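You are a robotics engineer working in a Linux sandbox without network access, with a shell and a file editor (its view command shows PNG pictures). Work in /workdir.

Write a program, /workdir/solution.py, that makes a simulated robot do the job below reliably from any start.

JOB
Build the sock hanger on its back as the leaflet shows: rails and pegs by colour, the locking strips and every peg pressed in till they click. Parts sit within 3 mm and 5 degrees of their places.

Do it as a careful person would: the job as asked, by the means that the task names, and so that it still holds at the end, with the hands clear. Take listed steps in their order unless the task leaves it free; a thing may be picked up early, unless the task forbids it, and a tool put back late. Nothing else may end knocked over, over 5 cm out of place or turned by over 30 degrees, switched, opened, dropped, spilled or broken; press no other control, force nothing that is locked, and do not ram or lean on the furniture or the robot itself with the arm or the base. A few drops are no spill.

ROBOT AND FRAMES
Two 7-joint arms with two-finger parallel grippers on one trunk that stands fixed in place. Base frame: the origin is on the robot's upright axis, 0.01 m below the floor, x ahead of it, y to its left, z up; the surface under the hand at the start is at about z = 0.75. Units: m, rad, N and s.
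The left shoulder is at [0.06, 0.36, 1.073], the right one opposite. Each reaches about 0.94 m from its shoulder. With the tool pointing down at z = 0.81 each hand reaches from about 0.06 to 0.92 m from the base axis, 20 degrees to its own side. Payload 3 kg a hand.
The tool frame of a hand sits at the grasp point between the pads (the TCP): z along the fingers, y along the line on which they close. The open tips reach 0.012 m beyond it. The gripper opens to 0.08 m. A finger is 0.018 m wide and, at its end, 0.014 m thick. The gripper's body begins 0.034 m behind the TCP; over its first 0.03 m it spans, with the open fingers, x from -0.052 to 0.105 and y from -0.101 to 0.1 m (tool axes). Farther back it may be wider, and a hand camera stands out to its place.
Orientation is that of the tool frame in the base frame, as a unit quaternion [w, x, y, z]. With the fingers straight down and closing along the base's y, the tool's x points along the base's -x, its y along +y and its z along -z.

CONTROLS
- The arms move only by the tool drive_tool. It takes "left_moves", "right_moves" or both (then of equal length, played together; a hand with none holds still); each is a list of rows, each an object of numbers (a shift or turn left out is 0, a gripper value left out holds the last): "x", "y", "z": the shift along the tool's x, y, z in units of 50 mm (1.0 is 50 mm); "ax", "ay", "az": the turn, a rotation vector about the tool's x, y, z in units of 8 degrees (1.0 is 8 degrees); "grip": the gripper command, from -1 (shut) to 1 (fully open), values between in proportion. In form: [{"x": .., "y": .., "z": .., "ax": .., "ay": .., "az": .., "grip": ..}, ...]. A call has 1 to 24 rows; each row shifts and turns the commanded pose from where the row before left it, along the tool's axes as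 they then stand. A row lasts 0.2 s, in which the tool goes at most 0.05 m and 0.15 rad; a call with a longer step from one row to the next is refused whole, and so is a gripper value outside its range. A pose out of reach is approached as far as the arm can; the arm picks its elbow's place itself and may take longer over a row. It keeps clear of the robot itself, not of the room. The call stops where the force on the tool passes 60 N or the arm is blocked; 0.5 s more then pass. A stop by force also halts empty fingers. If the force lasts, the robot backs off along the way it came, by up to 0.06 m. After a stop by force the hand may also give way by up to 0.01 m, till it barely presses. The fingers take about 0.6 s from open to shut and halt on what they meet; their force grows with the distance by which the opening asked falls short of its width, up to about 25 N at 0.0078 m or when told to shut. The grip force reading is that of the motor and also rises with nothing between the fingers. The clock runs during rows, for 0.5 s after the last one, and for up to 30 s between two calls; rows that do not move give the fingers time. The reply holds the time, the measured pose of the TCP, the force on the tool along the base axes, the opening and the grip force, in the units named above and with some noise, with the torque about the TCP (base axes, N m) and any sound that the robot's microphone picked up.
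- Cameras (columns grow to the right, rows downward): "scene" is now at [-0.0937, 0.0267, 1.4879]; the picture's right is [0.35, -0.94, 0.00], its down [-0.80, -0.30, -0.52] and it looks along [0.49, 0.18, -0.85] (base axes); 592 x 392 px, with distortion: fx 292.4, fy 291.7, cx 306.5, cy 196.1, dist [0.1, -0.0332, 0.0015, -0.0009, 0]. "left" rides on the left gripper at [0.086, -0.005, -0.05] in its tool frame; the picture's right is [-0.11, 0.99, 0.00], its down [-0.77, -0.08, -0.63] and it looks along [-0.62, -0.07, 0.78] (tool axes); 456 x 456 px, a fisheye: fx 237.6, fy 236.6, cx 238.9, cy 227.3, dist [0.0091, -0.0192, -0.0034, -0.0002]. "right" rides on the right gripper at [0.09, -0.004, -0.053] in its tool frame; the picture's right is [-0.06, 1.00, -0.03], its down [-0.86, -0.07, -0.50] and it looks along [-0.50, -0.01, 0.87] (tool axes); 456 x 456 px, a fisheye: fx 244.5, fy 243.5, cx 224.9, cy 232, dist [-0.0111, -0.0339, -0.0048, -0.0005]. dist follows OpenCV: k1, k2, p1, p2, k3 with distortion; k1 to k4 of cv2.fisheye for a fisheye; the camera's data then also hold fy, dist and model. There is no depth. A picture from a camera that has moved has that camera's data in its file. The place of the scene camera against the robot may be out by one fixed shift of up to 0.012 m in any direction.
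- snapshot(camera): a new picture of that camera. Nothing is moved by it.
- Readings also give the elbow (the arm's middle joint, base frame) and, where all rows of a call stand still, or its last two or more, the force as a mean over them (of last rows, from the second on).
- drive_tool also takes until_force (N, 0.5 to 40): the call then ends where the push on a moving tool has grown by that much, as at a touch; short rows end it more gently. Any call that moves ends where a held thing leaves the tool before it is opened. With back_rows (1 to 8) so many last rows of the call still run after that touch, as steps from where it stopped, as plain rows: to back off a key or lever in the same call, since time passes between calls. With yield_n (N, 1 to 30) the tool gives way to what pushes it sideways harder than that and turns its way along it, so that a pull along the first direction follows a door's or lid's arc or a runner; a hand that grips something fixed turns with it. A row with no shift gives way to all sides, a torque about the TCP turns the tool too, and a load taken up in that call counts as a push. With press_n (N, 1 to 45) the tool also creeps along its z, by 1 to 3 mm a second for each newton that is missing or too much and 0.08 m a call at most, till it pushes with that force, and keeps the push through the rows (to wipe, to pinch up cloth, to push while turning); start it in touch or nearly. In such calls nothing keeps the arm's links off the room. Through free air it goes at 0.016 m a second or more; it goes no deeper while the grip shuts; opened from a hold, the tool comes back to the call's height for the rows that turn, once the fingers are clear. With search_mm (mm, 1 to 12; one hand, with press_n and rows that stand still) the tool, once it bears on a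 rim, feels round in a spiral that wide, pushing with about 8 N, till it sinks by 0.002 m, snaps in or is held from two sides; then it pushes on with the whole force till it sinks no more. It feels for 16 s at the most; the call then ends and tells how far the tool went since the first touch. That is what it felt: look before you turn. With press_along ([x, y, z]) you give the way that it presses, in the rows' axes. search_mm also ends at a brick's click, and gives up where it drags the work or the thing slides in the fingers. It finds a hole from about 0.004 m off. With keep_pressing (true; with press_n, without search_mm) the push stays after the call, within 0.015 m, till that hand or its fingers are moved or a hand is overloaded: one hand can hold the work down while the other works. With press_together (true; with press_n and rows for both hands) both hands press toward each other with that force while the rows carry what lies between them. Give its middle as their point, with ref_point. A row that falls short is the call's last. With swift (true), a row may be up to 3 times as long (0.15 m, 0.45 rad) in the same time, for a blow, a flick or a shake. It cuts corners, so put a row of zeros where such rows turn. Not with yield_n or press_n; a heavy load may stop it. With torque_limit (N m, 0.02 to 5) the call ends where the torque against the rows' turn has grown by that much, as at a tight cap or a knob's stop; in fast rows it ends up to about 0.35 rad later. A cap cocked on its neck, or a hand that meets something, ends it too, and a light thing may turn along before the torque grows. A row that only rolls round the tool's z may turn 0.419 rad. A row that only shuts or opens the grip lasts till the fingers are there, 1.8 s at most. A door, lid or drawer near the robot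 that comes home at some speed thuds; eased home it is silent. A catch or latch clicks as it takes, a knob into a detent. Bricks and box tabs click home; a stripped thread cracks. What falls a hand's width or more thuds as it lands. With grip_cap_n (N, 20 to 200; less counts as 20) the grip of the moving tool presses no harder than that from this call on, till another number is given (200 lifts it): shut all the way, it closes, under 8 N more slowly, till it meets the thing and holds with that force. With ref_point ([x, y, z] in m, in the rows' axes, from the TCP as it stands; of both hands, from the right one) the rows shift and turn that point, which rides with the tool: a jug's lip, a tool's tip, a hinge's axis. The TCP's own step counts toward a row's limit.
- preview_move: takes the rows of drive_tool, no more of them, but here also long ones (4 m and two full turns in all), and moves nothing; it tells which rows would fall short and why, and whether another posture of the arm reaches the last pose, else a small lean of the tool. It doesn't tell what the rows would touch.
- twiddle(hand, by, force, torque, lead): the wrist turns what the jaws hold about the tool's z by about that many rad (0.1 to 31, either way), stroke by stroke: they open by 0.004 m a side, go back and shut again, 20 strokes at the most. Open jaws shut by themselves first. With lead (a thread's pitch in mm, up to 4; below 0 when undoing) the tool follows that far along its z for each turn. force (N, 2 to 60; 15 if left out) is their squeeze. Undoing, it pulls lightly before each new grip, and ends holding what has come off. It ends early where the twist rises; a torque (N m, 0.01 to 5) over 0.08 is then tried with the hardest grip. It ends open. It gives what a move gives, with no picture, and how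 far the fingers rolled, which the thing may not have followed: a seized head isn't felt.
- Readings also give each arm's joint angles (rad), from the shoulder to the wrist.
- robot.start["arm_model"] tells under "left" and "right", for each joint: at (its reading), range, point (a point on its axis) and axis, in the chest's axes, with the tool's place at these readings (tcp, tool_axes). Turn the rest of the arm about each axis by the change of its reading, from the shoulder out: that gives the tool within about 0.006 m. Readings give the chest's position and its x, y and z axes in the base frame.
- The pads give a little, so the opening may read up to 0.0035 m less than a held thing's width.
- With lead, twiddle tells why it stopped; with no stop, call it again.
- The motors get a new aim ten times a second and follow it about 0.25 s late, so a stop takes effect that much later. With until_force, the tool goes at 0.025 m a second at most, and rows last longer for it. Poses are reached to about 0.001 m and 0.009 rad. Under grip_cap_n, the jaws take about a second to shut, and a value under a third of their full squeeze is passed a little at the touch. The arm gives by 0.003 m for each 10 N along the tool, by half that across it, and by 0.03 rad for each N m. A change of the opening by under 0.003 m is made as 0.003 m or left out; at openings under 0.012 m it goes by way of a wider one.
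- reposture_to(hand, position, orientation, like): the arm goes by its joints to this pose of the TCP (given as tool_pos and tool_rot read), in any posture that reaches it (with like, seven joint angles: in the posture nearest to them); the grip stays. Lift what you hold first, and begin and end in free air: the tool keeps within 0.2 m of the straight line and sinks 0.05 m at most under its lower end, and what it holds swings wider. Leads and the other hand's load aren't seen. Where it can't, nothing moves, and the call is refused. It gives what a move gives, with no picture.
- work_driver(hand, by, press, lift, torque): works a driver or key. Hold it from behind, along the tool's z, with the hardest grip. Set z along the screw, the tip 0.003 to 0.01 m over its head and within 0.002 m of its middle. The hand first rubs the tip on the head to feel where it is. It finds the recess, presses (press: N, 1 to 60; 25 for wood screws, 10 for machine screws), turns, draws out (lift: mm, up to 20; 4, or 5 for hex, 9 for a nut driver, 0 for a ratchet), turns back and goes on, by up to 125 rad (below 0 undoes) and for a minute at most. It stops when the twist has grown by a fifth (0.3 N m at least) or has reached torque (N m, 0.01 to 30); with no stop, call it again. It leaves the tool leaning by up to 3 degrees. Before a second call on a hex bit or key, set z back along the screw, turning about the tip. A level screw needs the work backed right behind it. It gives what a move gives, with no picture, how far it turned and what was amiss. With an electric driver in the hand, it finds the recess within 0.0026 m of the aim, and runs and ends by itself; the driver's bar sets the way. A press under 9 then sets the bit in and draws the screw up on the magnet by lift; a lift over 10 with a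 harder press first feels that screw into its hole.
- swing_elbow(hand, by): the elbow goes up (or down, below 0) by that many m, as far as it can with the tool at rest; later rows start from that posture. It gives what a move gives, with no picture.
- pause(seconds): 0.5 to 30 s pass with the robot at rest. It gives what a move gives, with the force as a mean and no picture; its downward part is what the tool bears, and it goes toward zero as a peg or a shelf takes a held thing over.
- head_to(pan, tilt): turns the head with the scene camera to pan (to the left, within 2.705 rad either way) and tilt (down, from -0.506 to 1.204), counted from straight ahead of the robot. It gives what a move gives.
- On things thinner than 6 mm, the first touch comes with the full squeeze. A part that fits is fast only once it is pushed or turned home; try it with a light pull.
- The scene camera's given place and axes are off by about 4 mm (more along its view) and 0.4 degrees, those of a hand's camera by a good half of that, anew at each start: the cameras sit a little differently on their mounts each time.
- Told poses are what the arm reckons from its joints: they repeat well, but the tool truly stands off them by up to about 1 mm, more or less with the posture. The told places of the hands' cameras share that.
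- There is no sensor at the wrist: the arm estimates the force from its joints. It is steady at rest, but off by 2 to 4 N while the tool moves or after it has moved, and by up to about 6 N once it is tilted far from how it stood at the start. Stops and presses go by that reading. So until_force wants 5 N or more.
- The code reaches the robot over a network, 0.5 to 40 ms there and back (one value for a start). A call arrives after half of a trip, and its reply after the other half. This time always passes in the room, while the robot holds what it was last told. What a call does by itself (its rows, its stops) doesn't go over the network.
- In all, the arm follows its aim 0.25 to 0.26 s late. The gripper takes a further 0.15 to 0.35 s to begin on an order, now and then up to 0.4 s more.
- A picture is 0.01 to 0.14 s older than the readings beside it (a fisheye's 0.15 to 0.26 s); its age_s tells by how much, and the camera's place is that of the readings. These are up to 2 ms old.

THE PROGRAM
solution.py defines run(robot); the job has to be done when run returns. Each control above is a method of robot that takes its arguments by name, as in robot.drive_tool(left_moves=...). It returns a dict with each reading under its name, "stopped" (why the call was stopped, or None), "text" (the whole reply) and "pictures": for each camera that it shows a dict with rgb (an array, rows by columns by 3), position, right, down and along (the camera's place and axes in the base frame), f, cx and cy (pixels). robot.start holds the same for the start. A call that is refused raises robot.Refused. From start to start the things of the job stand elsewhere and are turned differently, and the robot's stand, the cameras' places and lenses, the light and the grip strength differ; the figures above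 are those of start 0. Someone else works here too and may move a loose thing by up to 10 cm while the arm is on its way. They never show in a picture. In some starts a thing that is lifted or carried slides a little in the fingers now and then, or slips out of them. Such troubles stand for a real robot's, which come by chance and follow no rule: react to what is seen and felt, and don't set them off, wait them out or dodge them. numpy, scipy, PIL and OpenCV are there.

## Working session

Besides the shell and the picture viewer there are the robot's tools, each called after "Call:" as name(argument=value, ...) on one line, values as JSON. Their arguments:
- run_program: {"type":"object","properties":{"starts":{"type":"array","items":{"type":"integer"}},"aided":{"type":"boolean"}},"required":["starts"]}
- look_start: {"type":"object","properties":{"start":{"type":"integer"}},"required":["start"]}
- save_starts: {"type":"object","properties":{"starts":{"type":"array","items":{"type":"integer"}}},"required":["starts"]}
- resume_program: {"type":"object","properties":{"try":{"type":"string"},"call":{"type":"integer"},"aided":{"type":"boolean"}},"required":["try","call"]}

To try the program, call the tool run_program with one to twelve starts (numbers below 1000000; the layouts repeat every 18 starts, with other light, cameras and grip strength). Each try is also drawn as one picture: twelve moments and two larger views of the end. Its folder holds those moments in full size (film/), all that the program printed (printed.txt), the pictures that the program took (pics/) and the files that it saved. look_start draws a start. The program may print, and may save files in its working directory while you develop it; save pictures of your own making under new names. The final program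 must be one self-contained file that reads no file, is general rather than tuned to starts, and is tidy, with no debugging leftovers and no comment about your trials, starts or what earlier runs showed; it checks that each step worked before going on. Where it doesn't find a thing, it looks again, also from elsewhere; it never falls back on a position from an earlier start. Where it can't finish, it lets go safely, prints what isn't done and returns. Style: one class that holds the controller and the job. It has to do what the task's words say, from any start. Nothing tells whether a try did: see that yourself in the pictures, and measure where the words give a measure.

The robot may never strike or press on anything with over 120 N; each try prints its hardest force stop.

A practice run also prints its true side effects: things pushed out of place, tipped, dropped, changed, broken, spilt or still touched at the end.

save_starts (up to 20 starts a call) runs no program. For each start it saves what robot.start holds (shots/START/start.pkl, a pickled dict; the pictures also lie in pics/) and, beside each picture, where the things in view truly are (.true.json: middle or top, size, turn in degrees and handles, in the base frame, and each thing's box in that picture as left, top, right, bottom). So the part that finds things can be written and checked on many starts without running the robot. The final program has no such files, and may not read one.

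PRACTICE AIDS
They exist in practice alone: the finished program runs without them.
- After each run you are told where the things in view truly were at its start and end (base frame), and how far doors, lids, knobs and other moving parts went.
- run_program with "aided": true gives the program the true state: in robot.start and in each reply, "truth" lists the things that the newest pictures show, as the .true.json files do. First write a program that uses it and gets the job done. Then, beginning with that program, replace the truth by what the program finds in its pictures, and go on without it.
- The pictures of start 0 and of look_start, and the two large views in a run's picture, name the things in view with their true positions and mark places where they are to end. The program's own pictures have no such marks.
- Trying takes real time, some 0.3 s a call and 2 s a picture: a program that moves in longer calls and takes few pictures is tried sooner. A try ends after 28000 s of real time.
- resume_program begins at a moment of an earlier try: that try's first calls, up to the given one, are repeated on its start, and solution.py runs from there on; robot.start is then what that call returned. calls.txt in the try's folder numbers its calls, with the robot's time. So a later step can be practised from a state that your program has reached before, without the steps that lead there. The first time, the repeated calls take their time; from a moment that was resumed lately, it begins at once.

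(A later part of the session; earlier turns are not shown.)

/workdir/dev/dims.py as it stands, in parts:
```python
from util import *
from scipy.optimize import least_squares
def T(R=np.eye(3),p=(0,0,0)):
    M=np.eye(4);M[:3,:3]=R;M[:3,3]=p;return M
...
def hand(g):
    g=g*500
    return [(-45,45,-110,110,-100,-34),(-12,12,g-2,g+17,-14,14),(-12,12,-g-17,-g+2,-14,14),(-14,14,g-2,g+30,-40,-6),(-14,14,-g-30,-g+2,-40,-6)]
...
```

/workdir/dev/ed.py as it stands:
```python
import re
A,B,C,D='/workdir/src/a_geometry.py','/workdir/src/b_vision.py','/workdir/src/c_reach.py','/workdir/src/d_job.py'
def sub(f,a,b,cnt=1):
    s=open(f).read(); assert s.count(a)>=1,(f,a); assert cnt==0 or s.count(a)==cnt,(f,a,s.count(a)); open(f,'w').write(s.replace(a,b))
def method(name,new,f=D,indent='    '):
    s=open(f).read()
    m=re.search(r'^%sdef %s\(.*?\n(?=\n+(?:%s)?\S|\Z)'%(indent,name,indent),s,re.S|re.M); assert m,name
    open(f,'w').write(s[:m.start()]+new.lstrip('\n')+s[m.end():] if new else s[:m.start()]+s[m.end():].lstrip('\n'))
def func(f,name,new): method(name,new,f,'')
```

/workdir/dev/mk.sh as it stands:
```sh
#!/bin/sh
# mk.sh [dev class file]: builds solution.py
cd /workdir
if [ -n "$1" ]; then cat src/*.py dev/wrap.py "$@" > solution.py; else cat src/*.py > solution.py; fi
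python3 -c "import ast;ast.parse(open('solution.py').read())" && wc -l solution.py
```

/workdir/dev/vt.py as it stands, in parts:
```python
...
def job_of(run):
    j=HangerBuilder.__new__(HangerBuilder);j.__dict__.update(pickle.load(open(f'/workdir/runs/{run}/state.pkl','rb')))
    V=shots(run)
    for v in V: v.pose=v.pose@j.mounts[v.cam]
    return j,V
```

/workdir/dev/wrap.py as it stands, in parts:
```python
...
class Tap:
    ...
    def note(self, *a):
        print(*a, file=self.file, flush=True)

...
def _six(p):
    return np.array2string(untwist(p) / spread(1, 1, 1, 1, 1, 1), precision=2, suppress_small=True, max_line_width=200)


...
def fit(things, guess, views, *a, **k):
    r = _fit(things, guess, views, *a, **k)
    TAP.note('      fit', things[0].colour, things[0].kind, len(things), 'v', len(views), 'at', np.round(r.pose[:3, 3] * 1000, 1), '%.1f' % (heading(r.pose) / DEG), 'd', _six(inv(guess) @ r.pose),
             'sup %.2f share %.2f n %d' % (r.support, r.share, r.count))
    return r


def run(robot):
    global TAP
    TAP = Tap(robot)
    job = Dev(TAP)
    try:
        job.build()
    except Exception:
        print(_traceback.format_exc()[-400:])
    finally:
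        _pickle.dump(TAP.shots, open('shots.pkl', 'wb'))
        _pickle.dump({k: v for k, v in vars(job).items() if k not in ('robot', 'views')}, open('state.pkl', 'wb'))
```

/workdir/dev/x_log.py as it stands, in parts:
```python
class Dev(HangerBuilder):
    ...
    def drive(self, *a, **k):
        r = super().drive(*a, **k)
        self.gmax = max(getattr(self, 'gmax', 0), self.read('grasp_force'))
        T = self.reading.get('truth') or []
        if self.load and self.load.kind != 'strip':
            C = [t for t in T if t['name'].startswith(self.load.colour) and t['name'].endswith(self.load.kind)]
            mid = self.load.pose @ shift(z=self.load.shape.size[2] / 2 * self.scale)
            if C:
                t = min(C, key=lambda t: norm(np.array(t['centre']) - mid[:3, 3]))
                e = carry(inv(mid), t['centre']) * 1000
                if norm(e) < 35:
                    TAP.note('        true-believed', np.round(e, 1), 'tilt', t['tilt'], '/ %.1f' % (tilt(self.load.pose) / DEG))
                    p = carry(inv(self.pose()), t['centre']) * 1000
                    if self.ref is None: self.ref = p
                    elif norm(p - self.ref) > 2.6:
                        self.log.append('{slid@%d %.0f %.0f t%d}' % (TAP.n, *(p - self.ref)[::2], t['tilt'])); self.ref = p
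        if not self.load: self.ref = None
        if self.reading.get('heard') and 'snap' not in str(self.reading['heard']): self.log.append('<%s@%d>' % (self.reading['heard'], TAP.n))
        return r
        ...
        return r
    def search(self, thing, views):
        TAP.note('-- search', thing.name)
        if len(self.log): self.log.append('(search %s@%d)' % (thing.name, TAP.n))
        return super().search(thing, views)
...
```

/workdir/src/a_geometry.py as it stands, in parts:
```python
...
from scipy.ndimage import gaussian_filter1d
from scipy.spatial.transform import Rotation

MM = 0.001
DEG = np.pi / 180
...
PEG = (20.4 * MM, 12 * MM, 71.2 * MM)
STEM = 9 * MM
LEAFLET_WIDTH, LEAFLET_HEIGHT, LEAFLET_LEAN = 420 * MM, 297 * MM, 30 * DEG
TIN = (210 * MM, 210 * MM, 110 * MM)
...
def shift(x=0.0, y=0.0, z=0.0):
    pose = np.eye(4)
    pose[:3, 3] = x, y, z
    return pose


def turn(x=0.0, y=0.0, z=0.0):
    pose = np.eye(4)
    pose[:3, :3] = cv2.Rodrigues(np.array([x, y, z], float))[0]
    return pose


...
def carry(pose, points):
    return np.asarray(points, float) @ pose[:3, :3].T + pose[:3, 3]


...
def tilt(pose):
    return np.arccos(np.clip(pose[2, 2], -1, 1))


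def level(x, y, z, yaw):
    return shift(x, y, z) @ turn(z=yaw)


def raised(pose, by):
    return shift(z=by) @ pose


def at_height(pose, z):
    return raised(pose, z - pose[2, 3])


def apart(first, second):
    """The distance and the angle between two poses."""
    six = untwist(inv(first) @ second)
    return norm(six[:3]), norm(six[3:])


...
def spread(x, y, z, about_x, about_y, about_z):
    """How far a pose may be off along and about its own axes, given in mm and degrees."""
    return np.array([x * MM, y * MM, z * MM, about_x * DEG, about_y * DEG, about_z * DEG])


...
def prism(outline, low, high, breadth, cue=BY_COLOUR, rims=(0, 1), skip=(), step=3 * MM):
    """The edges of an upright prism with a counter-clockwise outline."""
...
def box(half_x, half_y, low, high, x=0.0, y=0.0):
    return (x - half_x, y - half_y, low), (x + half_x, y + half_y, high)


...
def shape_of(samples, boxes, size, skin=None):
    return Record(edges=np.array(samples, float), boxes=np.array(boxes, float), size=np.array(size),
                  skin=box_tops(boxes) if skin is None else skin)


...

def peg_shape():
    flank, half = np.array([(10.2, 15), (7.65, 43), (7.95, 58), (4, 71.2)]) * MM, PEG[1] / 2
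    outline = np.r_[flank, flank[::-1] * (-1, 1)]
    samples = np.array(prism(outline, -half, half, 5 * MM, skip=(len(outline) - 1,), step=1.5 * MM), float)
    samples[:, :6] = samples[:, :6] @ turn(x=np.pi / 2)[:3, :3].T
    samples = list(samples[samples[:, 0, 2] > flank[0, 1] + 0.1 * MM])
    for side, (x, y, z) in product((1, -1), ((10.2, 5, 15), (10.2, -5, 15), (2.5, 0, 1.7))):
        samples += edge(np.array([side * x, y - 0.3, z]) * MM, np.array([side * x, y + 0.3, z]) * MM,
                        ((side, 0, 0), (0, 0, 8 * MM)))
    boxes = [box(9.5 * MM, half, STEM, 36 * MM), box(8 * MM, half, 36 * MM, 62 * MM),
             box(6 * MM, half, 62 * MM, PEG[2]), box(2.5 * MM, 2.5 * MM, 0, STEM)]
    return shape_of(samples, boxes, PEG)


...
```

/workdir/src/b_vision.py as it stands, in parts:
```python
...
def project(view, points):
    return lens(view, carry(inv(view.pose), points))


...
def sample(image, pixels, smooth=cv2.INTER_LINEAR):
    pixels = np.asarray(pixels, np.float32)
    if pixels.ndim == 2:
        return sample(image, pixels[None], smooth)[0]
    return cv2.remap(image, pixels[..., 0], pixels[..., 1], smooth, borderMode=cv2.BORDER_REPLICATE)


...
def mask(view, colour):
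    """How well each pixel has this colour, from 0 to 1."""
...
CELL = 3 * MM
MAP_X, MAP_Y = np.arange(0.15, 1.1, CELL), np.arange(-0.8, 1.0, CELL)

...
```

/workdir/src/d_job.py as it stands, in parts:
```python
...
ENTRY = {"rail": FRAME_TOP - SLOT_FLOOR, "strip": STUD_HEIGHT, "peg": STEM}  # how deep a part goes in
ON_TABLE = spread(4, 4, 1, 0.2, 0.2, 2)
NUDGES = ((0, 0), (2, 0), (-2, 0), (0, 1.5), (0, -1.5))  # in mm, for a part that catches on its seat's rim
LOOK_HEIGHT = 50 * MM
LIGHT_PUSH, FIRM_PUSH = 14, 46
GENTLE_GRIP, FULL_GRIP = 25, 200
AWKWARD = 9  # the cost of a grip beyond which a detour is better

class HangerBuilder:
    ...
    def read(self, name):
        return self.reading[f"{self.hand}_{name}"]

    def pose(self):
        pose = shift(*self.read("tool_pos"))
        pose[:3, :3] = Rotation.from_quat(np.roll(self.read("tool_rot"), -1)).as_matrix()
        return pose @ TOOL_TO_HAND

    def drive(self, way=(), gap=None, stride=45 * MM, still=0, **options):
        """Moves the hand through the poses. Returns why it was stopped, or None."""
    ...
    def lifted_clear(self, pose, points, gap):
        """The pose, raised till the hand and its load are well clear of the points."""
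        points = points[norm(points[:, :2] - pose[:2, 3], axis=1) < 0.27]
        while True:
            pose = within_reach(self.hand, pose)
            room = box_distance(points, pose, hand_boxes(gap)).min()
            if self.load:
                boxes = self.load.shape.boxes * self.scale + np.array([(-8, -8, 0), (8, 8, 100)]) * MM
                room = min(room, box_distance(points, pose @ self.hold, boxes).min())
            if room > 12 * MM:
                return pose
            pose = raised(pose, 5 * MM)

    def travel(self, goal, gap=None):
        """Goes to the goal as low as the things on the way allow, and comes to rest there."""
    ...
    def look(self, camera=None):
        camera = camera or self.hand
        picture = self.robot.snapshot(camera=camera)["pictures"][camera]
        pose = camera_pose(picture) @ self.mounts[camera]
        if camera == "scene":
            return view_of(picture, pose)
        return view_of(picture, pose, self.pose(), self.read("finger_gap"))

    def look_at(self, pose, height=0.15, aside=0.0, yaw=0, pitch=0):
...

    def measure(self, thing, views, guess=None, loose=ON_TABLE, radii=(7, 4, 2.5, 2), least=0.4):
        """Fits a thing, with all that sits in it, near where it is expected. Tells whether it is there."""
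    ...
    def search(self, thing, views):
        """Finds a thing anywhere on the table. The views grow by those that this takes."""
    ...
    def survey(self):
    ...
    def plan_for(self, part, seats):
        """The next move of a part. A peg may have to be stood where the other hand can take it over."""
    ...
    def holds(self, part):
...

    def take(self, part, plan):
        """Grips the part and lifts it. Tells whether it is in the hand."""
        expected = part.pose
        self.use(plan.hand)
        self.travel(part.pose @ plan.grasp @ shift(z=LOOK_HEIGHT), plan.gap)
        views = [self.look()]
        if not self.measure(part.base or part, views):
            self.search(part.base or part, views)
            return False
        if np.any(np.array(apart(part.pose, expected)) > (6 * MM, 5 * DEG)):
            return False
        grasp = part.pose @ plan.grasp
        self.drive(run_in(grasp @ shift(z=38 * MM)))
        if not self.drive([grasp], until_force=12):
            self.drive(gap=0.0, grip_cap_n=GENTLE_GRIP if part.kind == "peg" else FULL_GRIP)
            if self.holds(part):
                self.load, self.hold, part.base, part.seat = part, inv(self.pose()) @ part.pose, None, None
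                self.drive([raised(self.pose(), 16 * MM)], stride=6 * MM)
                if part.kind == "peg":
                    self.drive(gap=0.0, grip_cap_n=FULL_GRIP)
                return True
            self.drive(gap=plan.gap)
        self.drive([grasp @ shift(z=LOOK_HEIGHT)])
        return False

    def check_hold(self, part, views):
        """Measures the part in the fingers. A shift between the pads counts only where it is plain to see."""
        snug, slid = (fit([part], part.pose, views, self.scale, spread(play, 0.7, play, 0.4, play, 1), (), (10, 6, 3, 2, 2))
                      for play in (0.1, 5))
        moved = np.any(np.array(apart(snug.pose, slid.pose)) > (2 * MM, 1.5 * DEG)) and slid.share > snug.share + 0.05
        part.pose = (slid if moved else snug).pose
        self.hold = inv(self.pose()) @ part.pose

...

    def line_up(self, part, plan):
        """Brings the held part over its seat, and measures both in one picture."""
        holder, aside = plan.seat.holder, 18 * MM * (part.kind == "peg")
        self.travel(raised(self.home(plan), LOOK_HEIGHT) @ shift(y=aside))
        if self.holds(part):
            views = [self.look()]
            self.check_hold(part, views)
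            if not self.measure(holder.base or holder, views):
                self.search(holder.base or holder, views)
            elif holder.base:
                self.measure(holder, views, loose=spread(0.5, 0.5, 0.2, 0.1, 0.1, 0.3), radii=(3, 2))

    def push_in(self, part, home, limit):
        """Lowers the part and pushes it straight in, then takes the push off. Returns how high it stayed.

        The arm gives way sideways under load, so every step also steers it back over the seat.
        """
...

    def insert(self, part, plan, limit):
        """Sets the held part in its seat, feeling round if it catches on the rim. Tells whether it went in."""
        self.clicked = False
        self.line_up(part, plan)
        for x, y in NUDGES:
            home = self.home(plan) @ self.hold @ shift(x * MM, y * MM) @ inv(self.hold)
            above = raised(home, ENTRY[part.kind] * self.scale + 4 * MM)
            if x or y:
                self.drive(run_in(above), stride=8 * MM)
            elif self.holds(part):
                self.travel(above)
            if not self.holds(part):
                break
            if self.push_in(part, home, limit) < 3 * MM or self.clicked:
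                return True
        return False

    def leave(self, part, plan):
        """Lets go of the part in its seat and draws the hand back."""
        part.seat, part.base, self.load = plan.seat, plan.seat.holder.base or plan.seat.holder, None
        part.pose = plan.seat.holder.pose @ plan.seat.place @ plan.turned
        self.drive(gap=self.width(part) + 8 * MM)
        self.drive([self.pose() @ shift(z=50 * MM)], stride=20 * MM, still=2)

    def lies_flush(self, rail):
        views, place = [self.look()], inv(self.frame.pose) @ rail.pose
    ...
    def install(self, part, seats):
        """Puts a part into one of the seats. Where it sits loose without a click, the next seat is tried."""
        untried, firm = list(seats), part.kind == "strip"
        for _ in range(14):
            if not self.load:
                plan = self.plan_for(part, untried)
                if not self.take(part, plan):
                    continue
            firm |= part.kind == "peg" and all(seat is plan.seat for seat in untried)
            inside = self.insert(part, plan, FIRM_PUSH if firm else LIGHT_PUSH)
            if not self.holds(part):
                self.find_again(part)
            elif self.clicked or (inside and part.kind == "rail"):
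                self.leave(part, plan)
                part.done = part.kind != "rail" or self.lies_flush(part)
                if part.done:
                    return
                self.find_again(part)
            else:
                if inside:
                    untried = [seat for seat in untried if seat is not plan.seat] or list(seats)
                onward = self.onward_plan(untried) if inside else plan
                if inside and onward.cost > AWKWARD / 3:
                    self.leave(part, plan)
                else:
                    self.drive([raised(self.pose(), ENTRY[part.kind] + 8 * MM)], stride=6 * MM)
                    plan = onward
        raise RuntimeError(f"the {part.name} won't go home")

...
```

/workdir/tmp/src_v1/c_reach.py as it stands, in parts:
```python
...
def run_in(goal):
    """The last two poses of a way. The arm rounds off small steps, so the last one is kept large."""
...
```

```bash
cd /workdir && python3 dev/tr.py 020_start44 "== blue rail" 62 | grep -v "^[0-9]* snap" | awk '/^[0-9]+ l 2 /{next}1'
```

```text
== blue rail
-- take blue rail left 12.26 [-60. 0. 18.95 0. -12. 0.] gap 33.9 to white frame [0. -107.08 7.93 0. 0. 0.]
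106 l 12 662.7 283.9 808.2 y -30.1 L-0.0 -11.9 F [-0.7 0.6 1.7] g33.6 0.2 
 fit blue rail 1 v 1 at [722.4 249.7 739.8] -30.1 d [-1.48 -0.22 -0.63 0.01 -0.05 -0.02] sup 0.76 share 0.91 n 140
109 l 1 uf12 670.9 279.1 758.3 y -30.3 L-0.0 -12.1 F [-1.6 0.5 0.5] g33.6 0.0 
110 l 1 {'grip_cap_n': 200} 670.9 279.1 758.5 y -30.3 L-0.0 -12.1 F [-1.4 0.6 0.7] g14.7 64.8 
111 l 3 670.1 279.2 774.0 y -30.3 L-0.0 -12.1 F [0.4 -1.3 0.4] g14.7 65.0  | [1.6 0. -1.1] t0/0.1
112 l 18 496.0 -173.4 815.2 y -12.0 L0.2 -12.6 F [-0.4 0.0 -0.5] g14.7 65.0  | [1.7 0.4 -0.7] t0/0.5
 fit blue rail 1 v 1 at [554.3 -185.4 797.1] -11.6 d [0.03 -0.31 0.09 -0.08 0.1 0.25] sup 0.59 share 0.78 n 111
 fit blue rail 1 v 1 at [554.9 -185.6 797.6] -11.6 d [0.68 -0.36 0.65 0. 0.2 0.23] sup 0.73 share 0.81 n 108
 fit white frame 4 v 1 at [575.3 -80.8 739.7] -11.5 d [-0.31 -0.46 0.9 0.04 0.18 0.23] sup 0.64 share 0.76 n 437
 hold changed [0.03 -0.31 0.09 -0.08 0.1 0.25]
114 l 6 496.2 -173.9 783.9 y -11.8 L-0.3 -12.9 F [-1.9 0.3 1.1] g14.7 64.9  | [1.5 0.1 -3.8] t1/0.8
115 l 1 uf7 495.9 -174.1 770.8 y -11.7 L-0.2 -13.2 F [-0.2 1.3 3.2] g14.4 65.2 STOP  | [1.7 0.2 0.9] t4/1.0
 pushed blue rail 5.5 False
121 l 4 496.3 -174.7 783.0 y -12.0 L0.3 -11.7 F [-1.7 0.4 1.6] g14.4 65.1  | [1.6 -0. 2.3] t4/0.5
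122 l 1 uf7 498.7 -174.2 770.4 y -11.8 L-0.1 -12.5 F [1.0 1.6 0.1] g14.4 65.0 STOP  | [2. 0.4 2.1] t4/0.3
 pushed blue rail 4.6 False
128 l 4 493.2 -174.0 784.6 y -11.9 L0.0 -12.3 F [-1.8 1.4 1.7] g14.4 65.3  | [1.6 0.2 2.] t4/0.2
129 l 1 uf7 493.0 -174.1 784.6 y -12.0 L0.1 -12.3 F [-1.2 2.4 1.2] g14.4 64.9 STOP  | [1.8 0.5 2.] t4/0.2
 pushed blue rail 18.3 False
136 l 1 uf7 497.0 -173.2 770.5 y -11.9 L-0.1 -12.5 F [-2.2 2.6 0.1] g14.4 65.4 STOP  | [1.7 0.5 2.] t4/0.3
 pushed blue rail 4.4 False
142 l 4 496.2 -175.7 783.6 y -11.8 L-0.1 -12.5 F [0.6 -0.1 -1.8] g14.4 65.4  | [1.6 -0.2 1.9] t4/0.3
143 l 1 uf7 496.1 -175.8 770.5 y -11.8 L-0.1 -12.5 F [-1.4 1.8 -1.0] g14.4 64.6 STOP  | [1.7 -0. 2.] t4/0.3
 pushed blue rail 4.6 False
149 l 4 494.4 -175.9 791.7 y -12.0 L0.2 -12.4 F [0.2 2.9 1.3] g14.4 65.1  | [2.4 0.4 1.8] t4/0.3
150 l 6 496.3 -173.7 816.9 y -11.9 L0.1 -12.4 F [-1.0 1.4 0.2] g14.4 65.6  | [1.5 -0.1 1.6] t4/0.3
 fit blue rail 1 v 1 at [554.7 -185.1 798.7] -11.0 d [-0. 0.47 0.02 0.03 -0.02 0.49] sup 0.07 share 0.51 n 111
 fit blue rail 1 v 1 at [555.2 -185.5 801.5] -11.4 d [0.65 0.19 2.86 0.02 -3.76 0.05] sup 0.74 share 0.81 n 118
 fit white frame 4 v 1 at [575.9 -82.2 739.9] -11.2 d [0.8 -1.27 0.19 0.01 -0. 0.28] sup 0.69 share 0.79 n 444
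 hold changed [0.65 0.19 2.86 0.02 -3.76 0.05]
152 l 6 497.2 -175.8 784.3 y -11.7 L0.1 -8.8 F [-1.6 0.4 0.2] g14.4 65.3  | [1.9 0.6 -0.8] t1/0.4
153 l 1 uf7 496.7 -176.4 771.4 y -11.6 L-0.3 -9.4 F [1.3 1.1 0.4] g14.4 65.1 STOP  | [1.4 0.1 2.4] t4/1.0
 pushed blue rail 3.8 False
159 l 4 498.1 -176.4 783.5 y -11.7 L0.2 -8.3 F [-2.4 0.7 0.8] g14.4 64.7  | [2.2 0.3 3.5] t4/0.2
160 l 1 uf7 500.1 -176.5 770.2 y -11.7 L-0.2 -8.5 F [0.2 -0.7 0.3] g14.4 65.0 STOP  | [2.1 0.4 3.5] t4/0.2
 pushed blue rail 3.1 False
166 l 4 495.2 -175.6 785.7 y -11.5 L0.2 -8.6 F [-3.5 1.9 -1.8] g14.4 65.3  | [2. 0.2 2.9] t4/0.3
167 l 1 uf7 495.5 -175.8 770.5 y -12.0 L-0.2 -9.0 F [-1.0 0.4 -0.2] g14.4 65.1 STOP  | [1.8 -0.1 2.7] t5/0.6
```

```bash
cd /workdir && python3 - <<'EOF'
exec(open('/workdir/dev/ed.py').read())
sub(A,'from scipy.spatial','from scipy.optimize import least_squares\nfrom scipy.spatial')
sub(A,'STEM = 9 * MM\n','''PEG_FLANK = np.array([(2.5, 1.7), (6.3, 9), (10.2, 15), (7.65, 43), (7.95, 58), (4, 71.2)]) * MM  # x and z
STEM = 9 * MM
''')
func(A,'peg_shape','''
def peg_shape():
    outline, half = np.r_[PEG_FLANK[2:], PEG_FLANK[:1:-1] * (-1, 1)], PEG[1] / 2
    samples = np.array(prism(outline, -half, half, 5 * MM, skip=(len(outline) - 1,), step=1.5 * MM), float)
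    samples[:, :6] = samples[:, :6] @ turn(x=np.pi / 2)[:3, :3].T
    boxes = [box(9.5 * MM, half, STEM, 36 * MM), box(8 * MM, half, 36 * MM, 62 * MM),
             box(6 * MM, half, 62 * MM, PEG[2]), box(2.5 * MM, 2.5 * MM, 0, STEM)]
    return shape_of(samples, boxes, PEG)
''')
open(B,'a').write('''

def peg_slide(colour, hold, views, scale):
    """How far a held peg has slid along itself and swung about the TCP.

    The hand's camera sees it edge on, so this goes by the sight lines to its head and its tip,
    taken where they cross the hand's axis. Only what has its colour in all views is the peg.
    """
    heights = np.arange(45 * MM, -110 * MM, -0.25 * MM)
    lines = [np.c_[0 * heights, 0 * heights + hold[1, 3] + y, heights] for y in (-1.3 * MM, 1.3 * MM)]
    shown = np.min([np.max([sample(mask(view, colour), project(view, carry(view.hand, line))) for line in lines], 0)
                    for view in views], 0)
    blank = heights[shown < 0.5]
    ends = np.array([blank[blank > -15 * MM].min(initial=heights[0]), blank[blank < -15 * MM].max(initial=heights[-1])])
    eye = carry(inv(views[0].hand), views[0].pose[:3, 3])
    outline = np.insert(np.r_[PEG_FLANK, PEG_FLANK * (-1, 1)], 1, 0, axis=1) * scale

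    def misses(values):
        rays = carry(turn(y=values[1] * DEG) @ hold @ shift(z=values[0] * MM), outline) - eye
        crossings = eye[2] - eye[0] * rays[:, 2] / rays[:, 0]
        return ((crossings.max(), crossings.min()) - ends) / MM

    return least_squares(misses, (0.0, 0.0)).x * (MM, DEG)
''')
EOF
cat > tmp/m1.py <<'EOF'
exec(open('/workdir/dev/vt.py').read())
import re
for run in sys.argv[1:]:
    j,V=job_of(run);prev='';out=[]
    Z=[float(re.search(r'\[(.*?)\]',l)[1].split()[2]) for l in open(f'runs/{run}/trace.txt') if l.startswith('-- take') and 'peg' in l];k=-1
    for i,v in enumerate(V):
        if v.tag.startswith('take') and 'peg' in v.tag: k+=1
        if v.tag.startswith('line') and 'peg' in v.tag and prev.startswith('take'):
            c=v.tag.split()[1];hold=shift(z=-Z[k]*MM)
            W=[v]+([V[i+1]] if run<'016' else [])
            s,p=peg_slide(c,hold,W,j.scale)/(MM,DEG)
            T=[t for t in v.truth if t['name'].startswith(c) and t['name'].endswith('peg')]
            t=min(T,key=lambda t:norm(np.array(t['centre'])-v.hand[:3,3])) if T else None
            q=carry(inv(v.hand@hold),t['centre'])*1000-(0,0,35.6*j.scale) if T else [99]*3
            out.append('%s%d:%.1f,p%.1f'%(c[0],i,s,p)+('(%.0f,%.1f,t%d)'%(q[0],q[2],t['tilt']) if norm(q)<25 else ''))
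        prev=v.tag
    print(run[-2:],*out)
EOF
python3 tmp/m1.py 015_start31 015_start35 020_start38 020_start44 020_start48 020_start51 020_start52
```

```text
31 b53:-0.6,p0.4(1,0.2,t1) b58:-0.6,p1.5(-0,0.2,t0) b62:-0.6,p0.6(-0,-0.1,t0) y65:2.7,p1.9(0,3.6,t1) y69:0.4,p2.4(1,0.3,t1) y73:0.7,p2.6(0,1.4,t1) g76:-1.3,p0.5(-0,-0.5,t0) g79:-2.1,p54.1(0,0.1,t0) g83:-2.1,p54.1(-1,-0.3,t1) p86:-2.0,p-0.9(0,0.1,t0) p91:-0.2,p-0.6 p94:-2.2,p54.1(0,0.4,t1)
35 b44:-2.6,p-1.1(1,-0.9,t0) b49:-1.3,p-0.2(1,-1.5,t0) b52:-2.9,p52.2(2,-1.3,t1) y55:0.2,p0.6(1,-0.9,t1) y59:-0.7,p-1.2(-0,-0.5,t1) y62:2.2,p45.0(2,-0.1,t3) g65:-2.3,p-1.2(-0,-1.2,t1) g69:-0.8,p0.3(2,-0.1,t4) g72:-1.2,p34.7(-0,-0.4,t0) p75:-3.5,p-3.1(-4,-0.4,t7) p78:-0.6,p52.4(-0,-0.6,t1) p81:0.2,p40.8
38 b40:-0.3,p0.4(-0,0.0,t0) b42:-1.3,p0.8(1,-1.6,t0) b44:-0.7,p0.1(-2,0.4,t0) y46:-29.8,p-17.2(-2,-1.3,t2) y49:-2.3,p-1.8(1,-2.0,t1) y51:-0.9,p2.3(-1,0.3,t1) y54:-2.1,p1.1(0,-1.9,t1) g56:1.0,p1.6(0,-1.6,t1) g58:-0.3,p0.4(1,0.3,t1) g60:0.2,p2.0(0,0.1,t3) p62:0.3,p3.9(0,-0.9,t1) p66:0.1,p14.9(-6,0.0,t0) p68:0.3,p-13.1
44 b42:-1.5,p-0.4(-1,-1.2,t0) b45:-1.4,p-0.3(-1,-1.5,t0) b47:-0.1,p0.8(-0,0.5,t0) y49:-0.2,p0.3(-0,-1.2,t1) y52:0.0,p0.8(-0,-1.3,t1) y55:0.4,p0.5(0,-0.3,t0) g57:-2.2,p-1.6(-0,-1.3,t0) g60:-2.2,p-1.8(0,-1.8,t1) g63:-0.2,p-0.7(2,-2.1,t3) p65:-0.3,p0.8(-0,-0.9,t1) p69:-2.2,p11.3(-2,-1.1,t3) p72:-29.5,p-13.5
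48 b42:-1.9,p0.8(0,-1.0,t0)
51 b40:-0.9,p-1.6(1,-0.7,t1) b44:-1.8,p-0.9(1,-1.7,t0) b46:-1.6,p0.9(1,-2.2,t0) y48:-0.4,p-1.6(1,-1.5,t0)
52 b40:-0.9,p-0.5(1,-0.7,t0) b42:-0.9,p0.8(-0,-1.6,t0) b44:-0.3,p-0.3(0,-0.8,t1) y46:-0.6,p0.4(0,-1.5,t0) y50:0.7,p-0.5(1,-1.0,t1) y52:-0.7,p1.4(1,-1.4,t0) g54:-0.9,p1.8(-1,-1.5,t0)
```

```bash
cd /workdir && python3 - <<'EOF'
exec(open('/workdir/dev/ed.py').read())
s=open(B).read(); i=s.index('\n\ndef peg_slide'); open('/workdir/tmp/peg_slide.py','w').write(s[i:]); open(B,'w').write(s[:i])
sub(A,'from scipy.optimize import least_squares\n','')
sub(A,'''PEG_FLANK = np.array([(2.5, 1.7), (6.3, 9), (10.2, 15), (7.65, 43), (7.95, 58), (4, 71.2)]) * MM  # x and z''','''PEG_FLANK = np.array([(10.2, 15), (7.65, 43), (7.95, 58), (4, 71.2)]) * MM  # x and z''')
sub(A,'np.r_[PEG_FLANK[2:], PEG_FLANK[:1:-1] * (-1, 1)]','np.r_[PEG_FLANK, PEG_FLANK[::-1] * (-1, 1)]')
sub(B,'np.arange(0.15, 1.1, CELL), np.arange(-0.8, 1.0, CELL)','np.arange(0.1, 1.1, CELL), np.arange(-0.8, 1.1, CELL)')
sub(D,'''NUDGES = ((0, 0), (2, 0), (-2, 0), (0, 1.5), (0, -1.5))  # in mm, for a part that catches on its seat's rim
''','''BAR_NUDGES = [shift(y=1.3 * MM), shift(x=1.8 * MM), turn(z=0.8 * DEG)]
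PEG_NUDGES = [turn(y=2 * DEG), shift(y=1.5 * MM), turn(y=4 * DEG), turn(y=6 * DEG)]
SAG = 22 * MM  # how far a part can slide down in the fingers and still be held
''')
sub(D,'GENTLE_GRIP, FULL_GRIP = 25, 200\n','GRIP_FORCE = 36\n')
sub(D,'grip_cap_n=GENTLE_GRIP if part.kind == "peg" else FULL_GRIP','grip_cap_n=GRIP_FORCE')
sub(D,'''                if part.kind == "peg":
                    self.drive(gap=0.0, grip_cap_n=FULL_GRIP)
''','')
sub(D,'np.array([(-8, -8, 0), (8, 8, 100)]) * MM','np.array(box(8 * MM, 8 * MM, -SAG, 0.1))')
sub(D,'''        views = [self.look()]
        if not self.measure(part.base or part, views):
            self.search(part.base or part, views)
''','''        if not self.measure(part.base or part, [self.look()]):
            self.search(part.base or part, [self.look_at(part.pose)])
''')
method('check_hold','''
    def seen_in_hand(self, part, views):
        """The held part's pose. A slide between the pads counts only where it is plain to see.

        A peg is seen edge on, so its slide is left to be felt.
        """
        def fitted(guess, play):
            return fit([part], guess, views, self.scale, spread(play, 0.7, play, 0.4, play, 1), (), (10, 6, 3, 2, 2))

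        snug = fitted(part.pose, 0.1)
        if part.kind == "peg":
            return snug.pose if snug.share > 0.5 else part.pose
        slid = fitted(part.pose, 5)
        if slid.support < 0.4:
            slid = max((fitted(self.pose() @ turn(y=pitch * DEG) @ self.hold @ shift(x * MM), 6)
                        for x, pitch in product(range(-96, 97, 12), (0, 8, -8, 16, -16))),
                       key=lambda result: result.share + result.support)
        moved = np.any(np.array(apart(snug.pose, slid.pose)) > (2 * MM, 1.5 * DEG))
        return slid.pose if moved and slid.share + slid.support > snug.share + snug.support + 0.15 else snug.pose
''')
method('line_up','''
    def line_up(self, part, plan):
        """Brings the held part over its seat, and measures both in one picture."""
        holder = plan.seat.holder
        base = holder.base or holder
        self.travel(raised(self.home(plan), LOOK_HEIGHT))
        if self.holds(part):
            views = [self.look()]
            part.pose = self.seen_in_hand(part, views)
            self.hold = inv(self.pose()) @ part.pose
            if not self.measure(base, views):
                self.search(base, [self.look_at(base.pose, 0.2)])
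            elif holder is not base:
                self.measure(holder, views, loose=spread(0.5, 0.5, 0.2, 0.1, 0.1, 0.3), radii=(3, 2))
            self.travel(raised(self.home(plan), ENTRY[part.kind] + SAG))
''')
method('push_in','''
    def touch(self, home):
        """Lowers the load till it meets something. Returns how high over home that is."""
        self.drive([raised(home, -SAG)], until_force=7)
        return self.pose()[2, 3] - home[2, 3]

    def push_in(self, part, home, limit):
        """Lowers the part and pushes it straight in, then takes the push off. Returns how high it stayed.

        The arm gives way sideways under load, so every step also steers it back over the seat.
        """
        self.touch(home)
        aim = self.pose()
        for _ in range(30):
            height, push = self.pose()[2, 3] - home[2, 3], self.read("wrist_force")[2]
            if part.kind == "peg" and height > 3 * MM and push > 7:
                limit = FIRM_PUSH
            if self.clicked or push > limit or height < -SAG or not self.holds(part):
                break
            goal = raised(home, height - 2.5 * MM)
            aim = goal @ inv(self.pose()) @ aim
            if self.drive([goal], still=1):
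                aim = self.pose()
        self.drive([self.pose() @ inv(aim) @ self.pose()], stride=6 * MM)
        return self.pose()[2, 3] - home[2, 3]

    def feel_slide(self, home):
        """Sets the held peg down beside its hole, to learn how far it has slid down in the fingers."""
        up, aside = raised(self.pose(), STEM + 5 * MM), shift(*(home @ self.hold)[:3, 0] * 10 * MM)
        self.drive([up], stride=6 * MM)
        self.drive([aside @ up])
        slide = self.touch(aside @ home) - STEM * self.scale
        self.hold = self.hold @ shift(z=-slide)
        return slide
''')
method('insert','''
    def insert(self, part, plan, limit):
        """Sets the held part in its seat, feeling round if it catches on the rim. Tells whether it went in."""
        self.clicked = False
        self.line_up(part, plan)
        nudges = [np.eye(4)]
        for nudge in PEG_NUDGES if part.kind == "peg" else BAR_NUDGES:
            nudges += [nudge, inv(nudge)]
        for attempt in range(len(nudges) + 2):
            if not nudges or not self.holds(part):
                break
            home = self.home(plan) @ nudges[0]
            if attempt:
                self.drive(run_in(at_height(home, self.pose()[2, 3] + 3 * MM)), stride=8 * MM)
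            height = self.push_in(part, home, limit)
            if self.clicked or (abs(height) if part.kind == "peg" else height) < 2.7 * MM and self.lies_level(part):
                self.hold = inv(nudges[0]) @ self.hold
                return True
            if part.kind != "peg" or self.holds(part) and height - self.feel_slide(home) > 4 * MM:
                nudges.pop(0)
        return False

    def lies_level(self, part):
        return part.kind != "rail" or tilt(self.seen_in_hand(part, [self.look()])) < 2 * DEG
''')
sub(D,'''                if inside and onward.cost > AWKWARD / 3:''','''                if inside and (onward.cost > AWKWARD / 3 or apart(inv(self.hold), grasp)[0] > 5 * MM):''')
sub(D,'''                if not self.take(part, plan):
                    continue
''','''                if not self.take(part, plan):
                    continue
                grasp = plan.grasp
''')
EOF
cat > dev/x_probe.py <<'EOF'


class Dev(HangerBuilder):
    def build(self):
        self.survey()
        rng = np.random.default_rng(1)
        for part in (self.rails[1], self.rails[0]):
            plan = self.plan_for(part, [s for s in self.steps[0] if s.colour == part.colour])
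            while not self.take(part, plan):
                plan = self.plan_for(part, [s for s in self.steps[0] if s.colour == part.colour])
            out = []
            for i in range(12):
                self.line_up(part, plan)
                e = rng.uniform(-1, 1, 3) * (2, 2, .7)
                home = self.home(plan) @ level(e[0] * MM, e[1] * MM, 0, e[2] * DEG)
                TAP.note('== try', i, e)
                h0 = self.touch(home); hs = [h0]
                for k in range(3):
                    if hs[-1] < 1.8 * MM: break
                    mid = self.pose() @ self.hold
                    r = 1 + k * .4
                    way = [mid @ level(x * r * MM, y * r * MM, 0, a * r * DEG) @ inv(self.hold) for x, y, a in
                           ((2.5, 2.5, 0), (2.5, -2.5, 0), (2.5, 0, 1.5), (2.5, 0, -1.5), (-2.5, 0, -1.5), (-2.5, 0, 1.5), (-2.5, -2.5, 0), (-2.5, 2.5, 0), (0, 0, 0))]
                    self.drive(way, stride=3 * MM, press_n=10)
                    hs.append(self.pose()[2, 3] - home[2, 3])
                T = [t for t in self.reading['truth'] if t['name'] == part.name]
                out.append('%s:%s/t%d' % (np.round(e, 1), ','.join('%.0f' % (h * 1e3) for h in hs), T[0]['tilt']))
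                self.drive([raised(self.pose(), 20 * MM)], stride=6 * MM)
            print(part.name, _six(plan.grasp), *out)
            print(self.insert(part, plan, 14))
            self.leave(part, plan)
EOF
sh dev/mk.sh dev/x_probe.py
```

```text
1220 solution.py
```

Call:
run_program(starts=[44], aided=true)

```text
start 44: the program ran to its end; ended at 373 s after 212 calls; force stops 0; side effects: none; picture: runs/021_start44/film.png
truly, at the start (base frame, m): hanger frame middle [0.572, -0.08, 0.753], turned 78.0 degrees; blue rail middle [0.724, 0.249, 0.746], turned -120.0 degrees; yellow rail middle [0.589, 0.139, 0.746], turned -88.0 degrees; green rail middle [0.716, 0.392, 0.746], turned -157.0 degrees; pink rail middle [0.684, 0.218, 0.746], turned -120.0 degrees; blue swivel peg middle [0.545, -0.337, 0.781], turned -115.0 degrees; blue swivel peg middle [0.475, -0.426, 0.781], turned -90.0 degrees; blue swivel peg middle [0.591, -0.394, 0.781], turned -109.0 degrees; yellow swivel peg middle [0.552, -0.288, 0.781], turned -168.0 degrees; yellow swivel peg middle [0.583, -0.443, 0.781], turned -76.0 degrees; yellow swivel peg middle [0.599, -0.345, 0.781], turned 65.0 degrees; green swivel peg middle [0.537, -0.386, 0.781], turned -144.0 degrees; green swivel peg middle [0.606, -0.296, 0.781], turned -136.0 degrees; green swivel peg middle [0.498, -0.279, 0.781], turned -143.0 degrees; pink swivel peg middle [0.491, -0.328, 0.781], turned 129.0 degrees; pink swivel peg middle [0.483, -0.377, 0.781], turned 103.0 degrees
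truly, at the end (base frame, m): hanger frame middle [0.571, -0.083, 0.753], turned 82.0 degrees; blue rail middle [0.555, -0.188, 0.754], turned -98.0 degrees; yellow rail middle [0.566, -0.118, 0.754], turned -98.0 degrees; pink rail middle [0.684, 0.218, 0.746], turned -120.0 degrees; blue swivel peg middle [0.545, -0.337, 0.781], turned -115.0 degrees; blue swivel peg middle [0.475, -0.426, 0.781], turned -90.0 degrees; blue swivel peg middle [0.591, -0.394, 0.781], turned -109.0 degrees; yellow swivel peg middle [0.553, -0.287, 0.781], turned -178.0 degrees; yellow swivel peg middle [0.583, -0.443, 0.781], turned -76.0 degrees; yellow swivel peg middle [0.599, -0.345, 0.781], turned 65.0 degrees; green swivel peg middle [0.537, -0.386, 0.781], turned -144.0 degrees; green swivel peg middle [0.606, -0.296, 0.781], turned -136.0 degrees; green swivel peg middle [0.498, -0.279, 0.781], turned -143.0 degrees; pink swivel peg middle [0.491, -0.328, 0.781], turned 129.0 degrees; pink swivel peg middle [0.483, -0.377, 0.781], turned 103.0 degrees; pink swivel peg middle [0.529, -0.435, 0.781], turned -145.0 degrees
yellow rail [ 0.    0.   14.97  0.    0.    0.  ] [ 0.   1.8 -0.5]:0/t0 [ 1.8 -0.8 -0.1]:13,0/t0 [ 1.3 -0.4  0.1]:12,0/t0 [-1.9  1.   0.1]:0/t0 [-0.7  1.2 -0.3]:0/t0 [-0.2 -1.5 -0.1]:0/t0 [-1.2 -1.   0.4]:0/t0 [-0.9 -0.1  0.7]:0/t0 [1.8 0.9 0.1]:13,0/t0 [-0.9 -1.4  0.7]:2/t0 [ 0.1 -1.5  0.2]:2/t0 [1.1 0.5 0.6]:15,2/t0
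True
blue rail [-15.     0.    17.94   0.     4.     0.  ] [-1.8  0.1 -0.1]:0/t0 [-1.8  0.6  0.5]:-1/t1 [ 0.4 -1.   0.5]:-1/t0 [0.  0.  0.4]:-1/t0 [-1.4  1.3  0.3]:13,-1/t1 [ 1.1 -1.2  0.4]:0/t0 [-1.2 -1.7  0.5]:11,-0/t1 [ 1.4  1.5 -0. ]:0/t1 [-0.9 -2.   0.2]:0/t1 [ 0.9  1.3 -0.3]:0/t1 [-1.1  0.6  0.4]:11,0/t1 [ 1.9 -1.4 -0. ]:1/t1
True
```

```bash
cd /workdir && python3 - <<'EOF'
exec(open('/workdir/dev/ed.py').read())
sub(D,'''BAR_NUDGES = [shift(y=1.3 * MM), shift(x=1.8 * MM), turn(z=0.8 * DEG)]
PEG_NUDGES = [turn(y=2 * DEG), shift(y=1.5 * MM), turn(y=4 * DEG), turn(y=6 * DEG)]
''','''WIGGLE = ((1, 1, 0), (1, -1, 0), (1, 0, 1), (1, 0, -1), (-1, 0, -1), (-1, 0, 1), (-1, -1, 0), (-1, 1, 0), (0, 0, 0))
NUDGES = ((0, 0), (0, 2), (0, -2), (1.5, 0), (-1.5, 0), (0, 4), (0, -4), (0, 6), (0, -6))  # mm aside, degrees of swing
''')
sub(D,'''        """Lowers the part and pushes it straight in, then takes''','''        """Pushes the part straight in, then takes''')
sub(D,'''        self.touch(home)
        aim = self.pose()
''','''        aim = self.pose()
''')
method('lies_level','')
method('insert','''
    def seat_peg(self, peg, plan, limit):
        """Puts the peg's stem into the hole, feeling round if it meets the rim. Tells whether it went in."""
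        nudges = [shift(y=aside * MM) @ turn(y=swing * DEG) for aside, swing in NUDGES]
        while nudges and self.holds(peg):
            home = self.home(plan) @ nudges[0]
            if len(nudges) < len(NUDGES) or self.pose()[2, 3] < home[2, 3] + SAG:
                self.drive(run_in(raised(home, STEM + 4 * MM)), stride=8 * MM)
            self.touch(home)
            height = self.push_in(peg, home, limit)
            if self.clicked or abs(height) < 2.7 * MM:
                self.hold = inv(nudges[0]) @ self.hold
                return True
            if self.holds(peg) and height - self.feel_slide(home) > 2 * MM:
                nudges.pop(0)
        return False

    def seat_bar(self, bar, plan, limit):
        """Lays a rail or a strip into its seat, wiggling it if it catches. Tells whether it went in."""
        home = self.home(plan)
        for size in (2.5, 3.5, 4.5):
            if not self.holds(bar):
                break
            if self.touch(home) < 4 * MM and (bar.kind == "strip" or tilt(self.seen_in_hand(bar, [self.look()])) < 1.5 * DEG):
                return self.push_in(bar, home, limit) < 3 * MM
            self.drive([bar.pose @ level(x * MM, y * MM, 0, 0.6 * yaw * DEG) @ inv(self.hold)
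                        for x, y, yaw in size * np.array(WIGGLE)], stride=3 * MM, press_n=10)
        return False
''')
EOF
```

```text
(no output)
```

```bash
cd /workdir && python3 - <<'EOF'
exec(open('/workdir/dev/ed.py').read())
sub(D,'NUDGES = ((0, 0), (0, 2),','NUDGES = ((0, 0), (0, 0), (0, 2),')
method('seat_peg','''
    def seat_peg(self, peg, plan, limit):
        """Puts the peg's stem into the hole, feeling round if it meets the rim. Tells whether it went in."""
        for attempt, (aside, swing) in enumerate(NUDGES):
            nudge = shift(y=aside * MM) @ turn(y=swing * DEG)
            home = self.home(plan) @ nudge
            if not self.holds(peg):
                break
            if attempt:
                self.drive(run_in(raised(home, STEM + 4 * MM)), stride=8 * MM)
            if self.touch(home) < STEM * self.scale - 0.8 * MM:
                if abs(self.push_in(peg, home, limit)) < 2.7 * MM or self.clicked:
                    self.hold = inv(nudge) @ self.hold
                    return True
            if self.holds(peg):
                self.feel_slide(home)
        return False
''')
sub(D,'''        slide = self.touch(aside @ home) - STEM * self.scale
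        self.hold = self.hold @ shift(z=-slide)
        return slide
''','''        self.hold = self.hold @ shift(z=STEM * self.scale - self.touch(aside @ home))
''')
sub(D,'''            inside = self.insert(part, plan, FIRM_PUSH if firm else LIGHT_PUSH)
''','''            self.clicked = False
            self.line_up(part, plan)
            inside = (self.seat_peg if part.kind == "peg" else self.seat_bar)(part, plan, FIRM_PUSH if firm else LIGHT_PUSH)
''')
X='/workdir/dev/x_log.py'
sub(X,'''    def search(self''','''    def feel_slide(self, home):
        h0 = self.hold; super().feel_slide(home)
        self.log.append('f%.1f' % ((inv(h0) @ self.hold)[2, 3] * 1000)); TAP.note('   felt', self.log[-1])
    def search(self''')
sub(X,'''        if not self.load: self.ref''','''        if 'press_n' in k: self.log.append('w')
        if not self.load: self.ref''')
sub(X,'''if self.ref is None: self.ref = p
''','''if self.ref is None:
                        self.ref = p
                        if t['tilt'] > 2 or abs(e[2]) > 2.8: self.log.append('{kick@%d z%.0f t%d}' % (TAP.n, e[2], t['tilt']))
''')
EOF
sed -i 's/print(_traceback.format_exc()\[-400:\])/TAP.note(_traceback.format_exc()); print(_traceback.format_exc()[-150:])/' dev/wrap.py
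sh dev/mk.sh dev/x_log.py
```

```text
1261 solution.py
```

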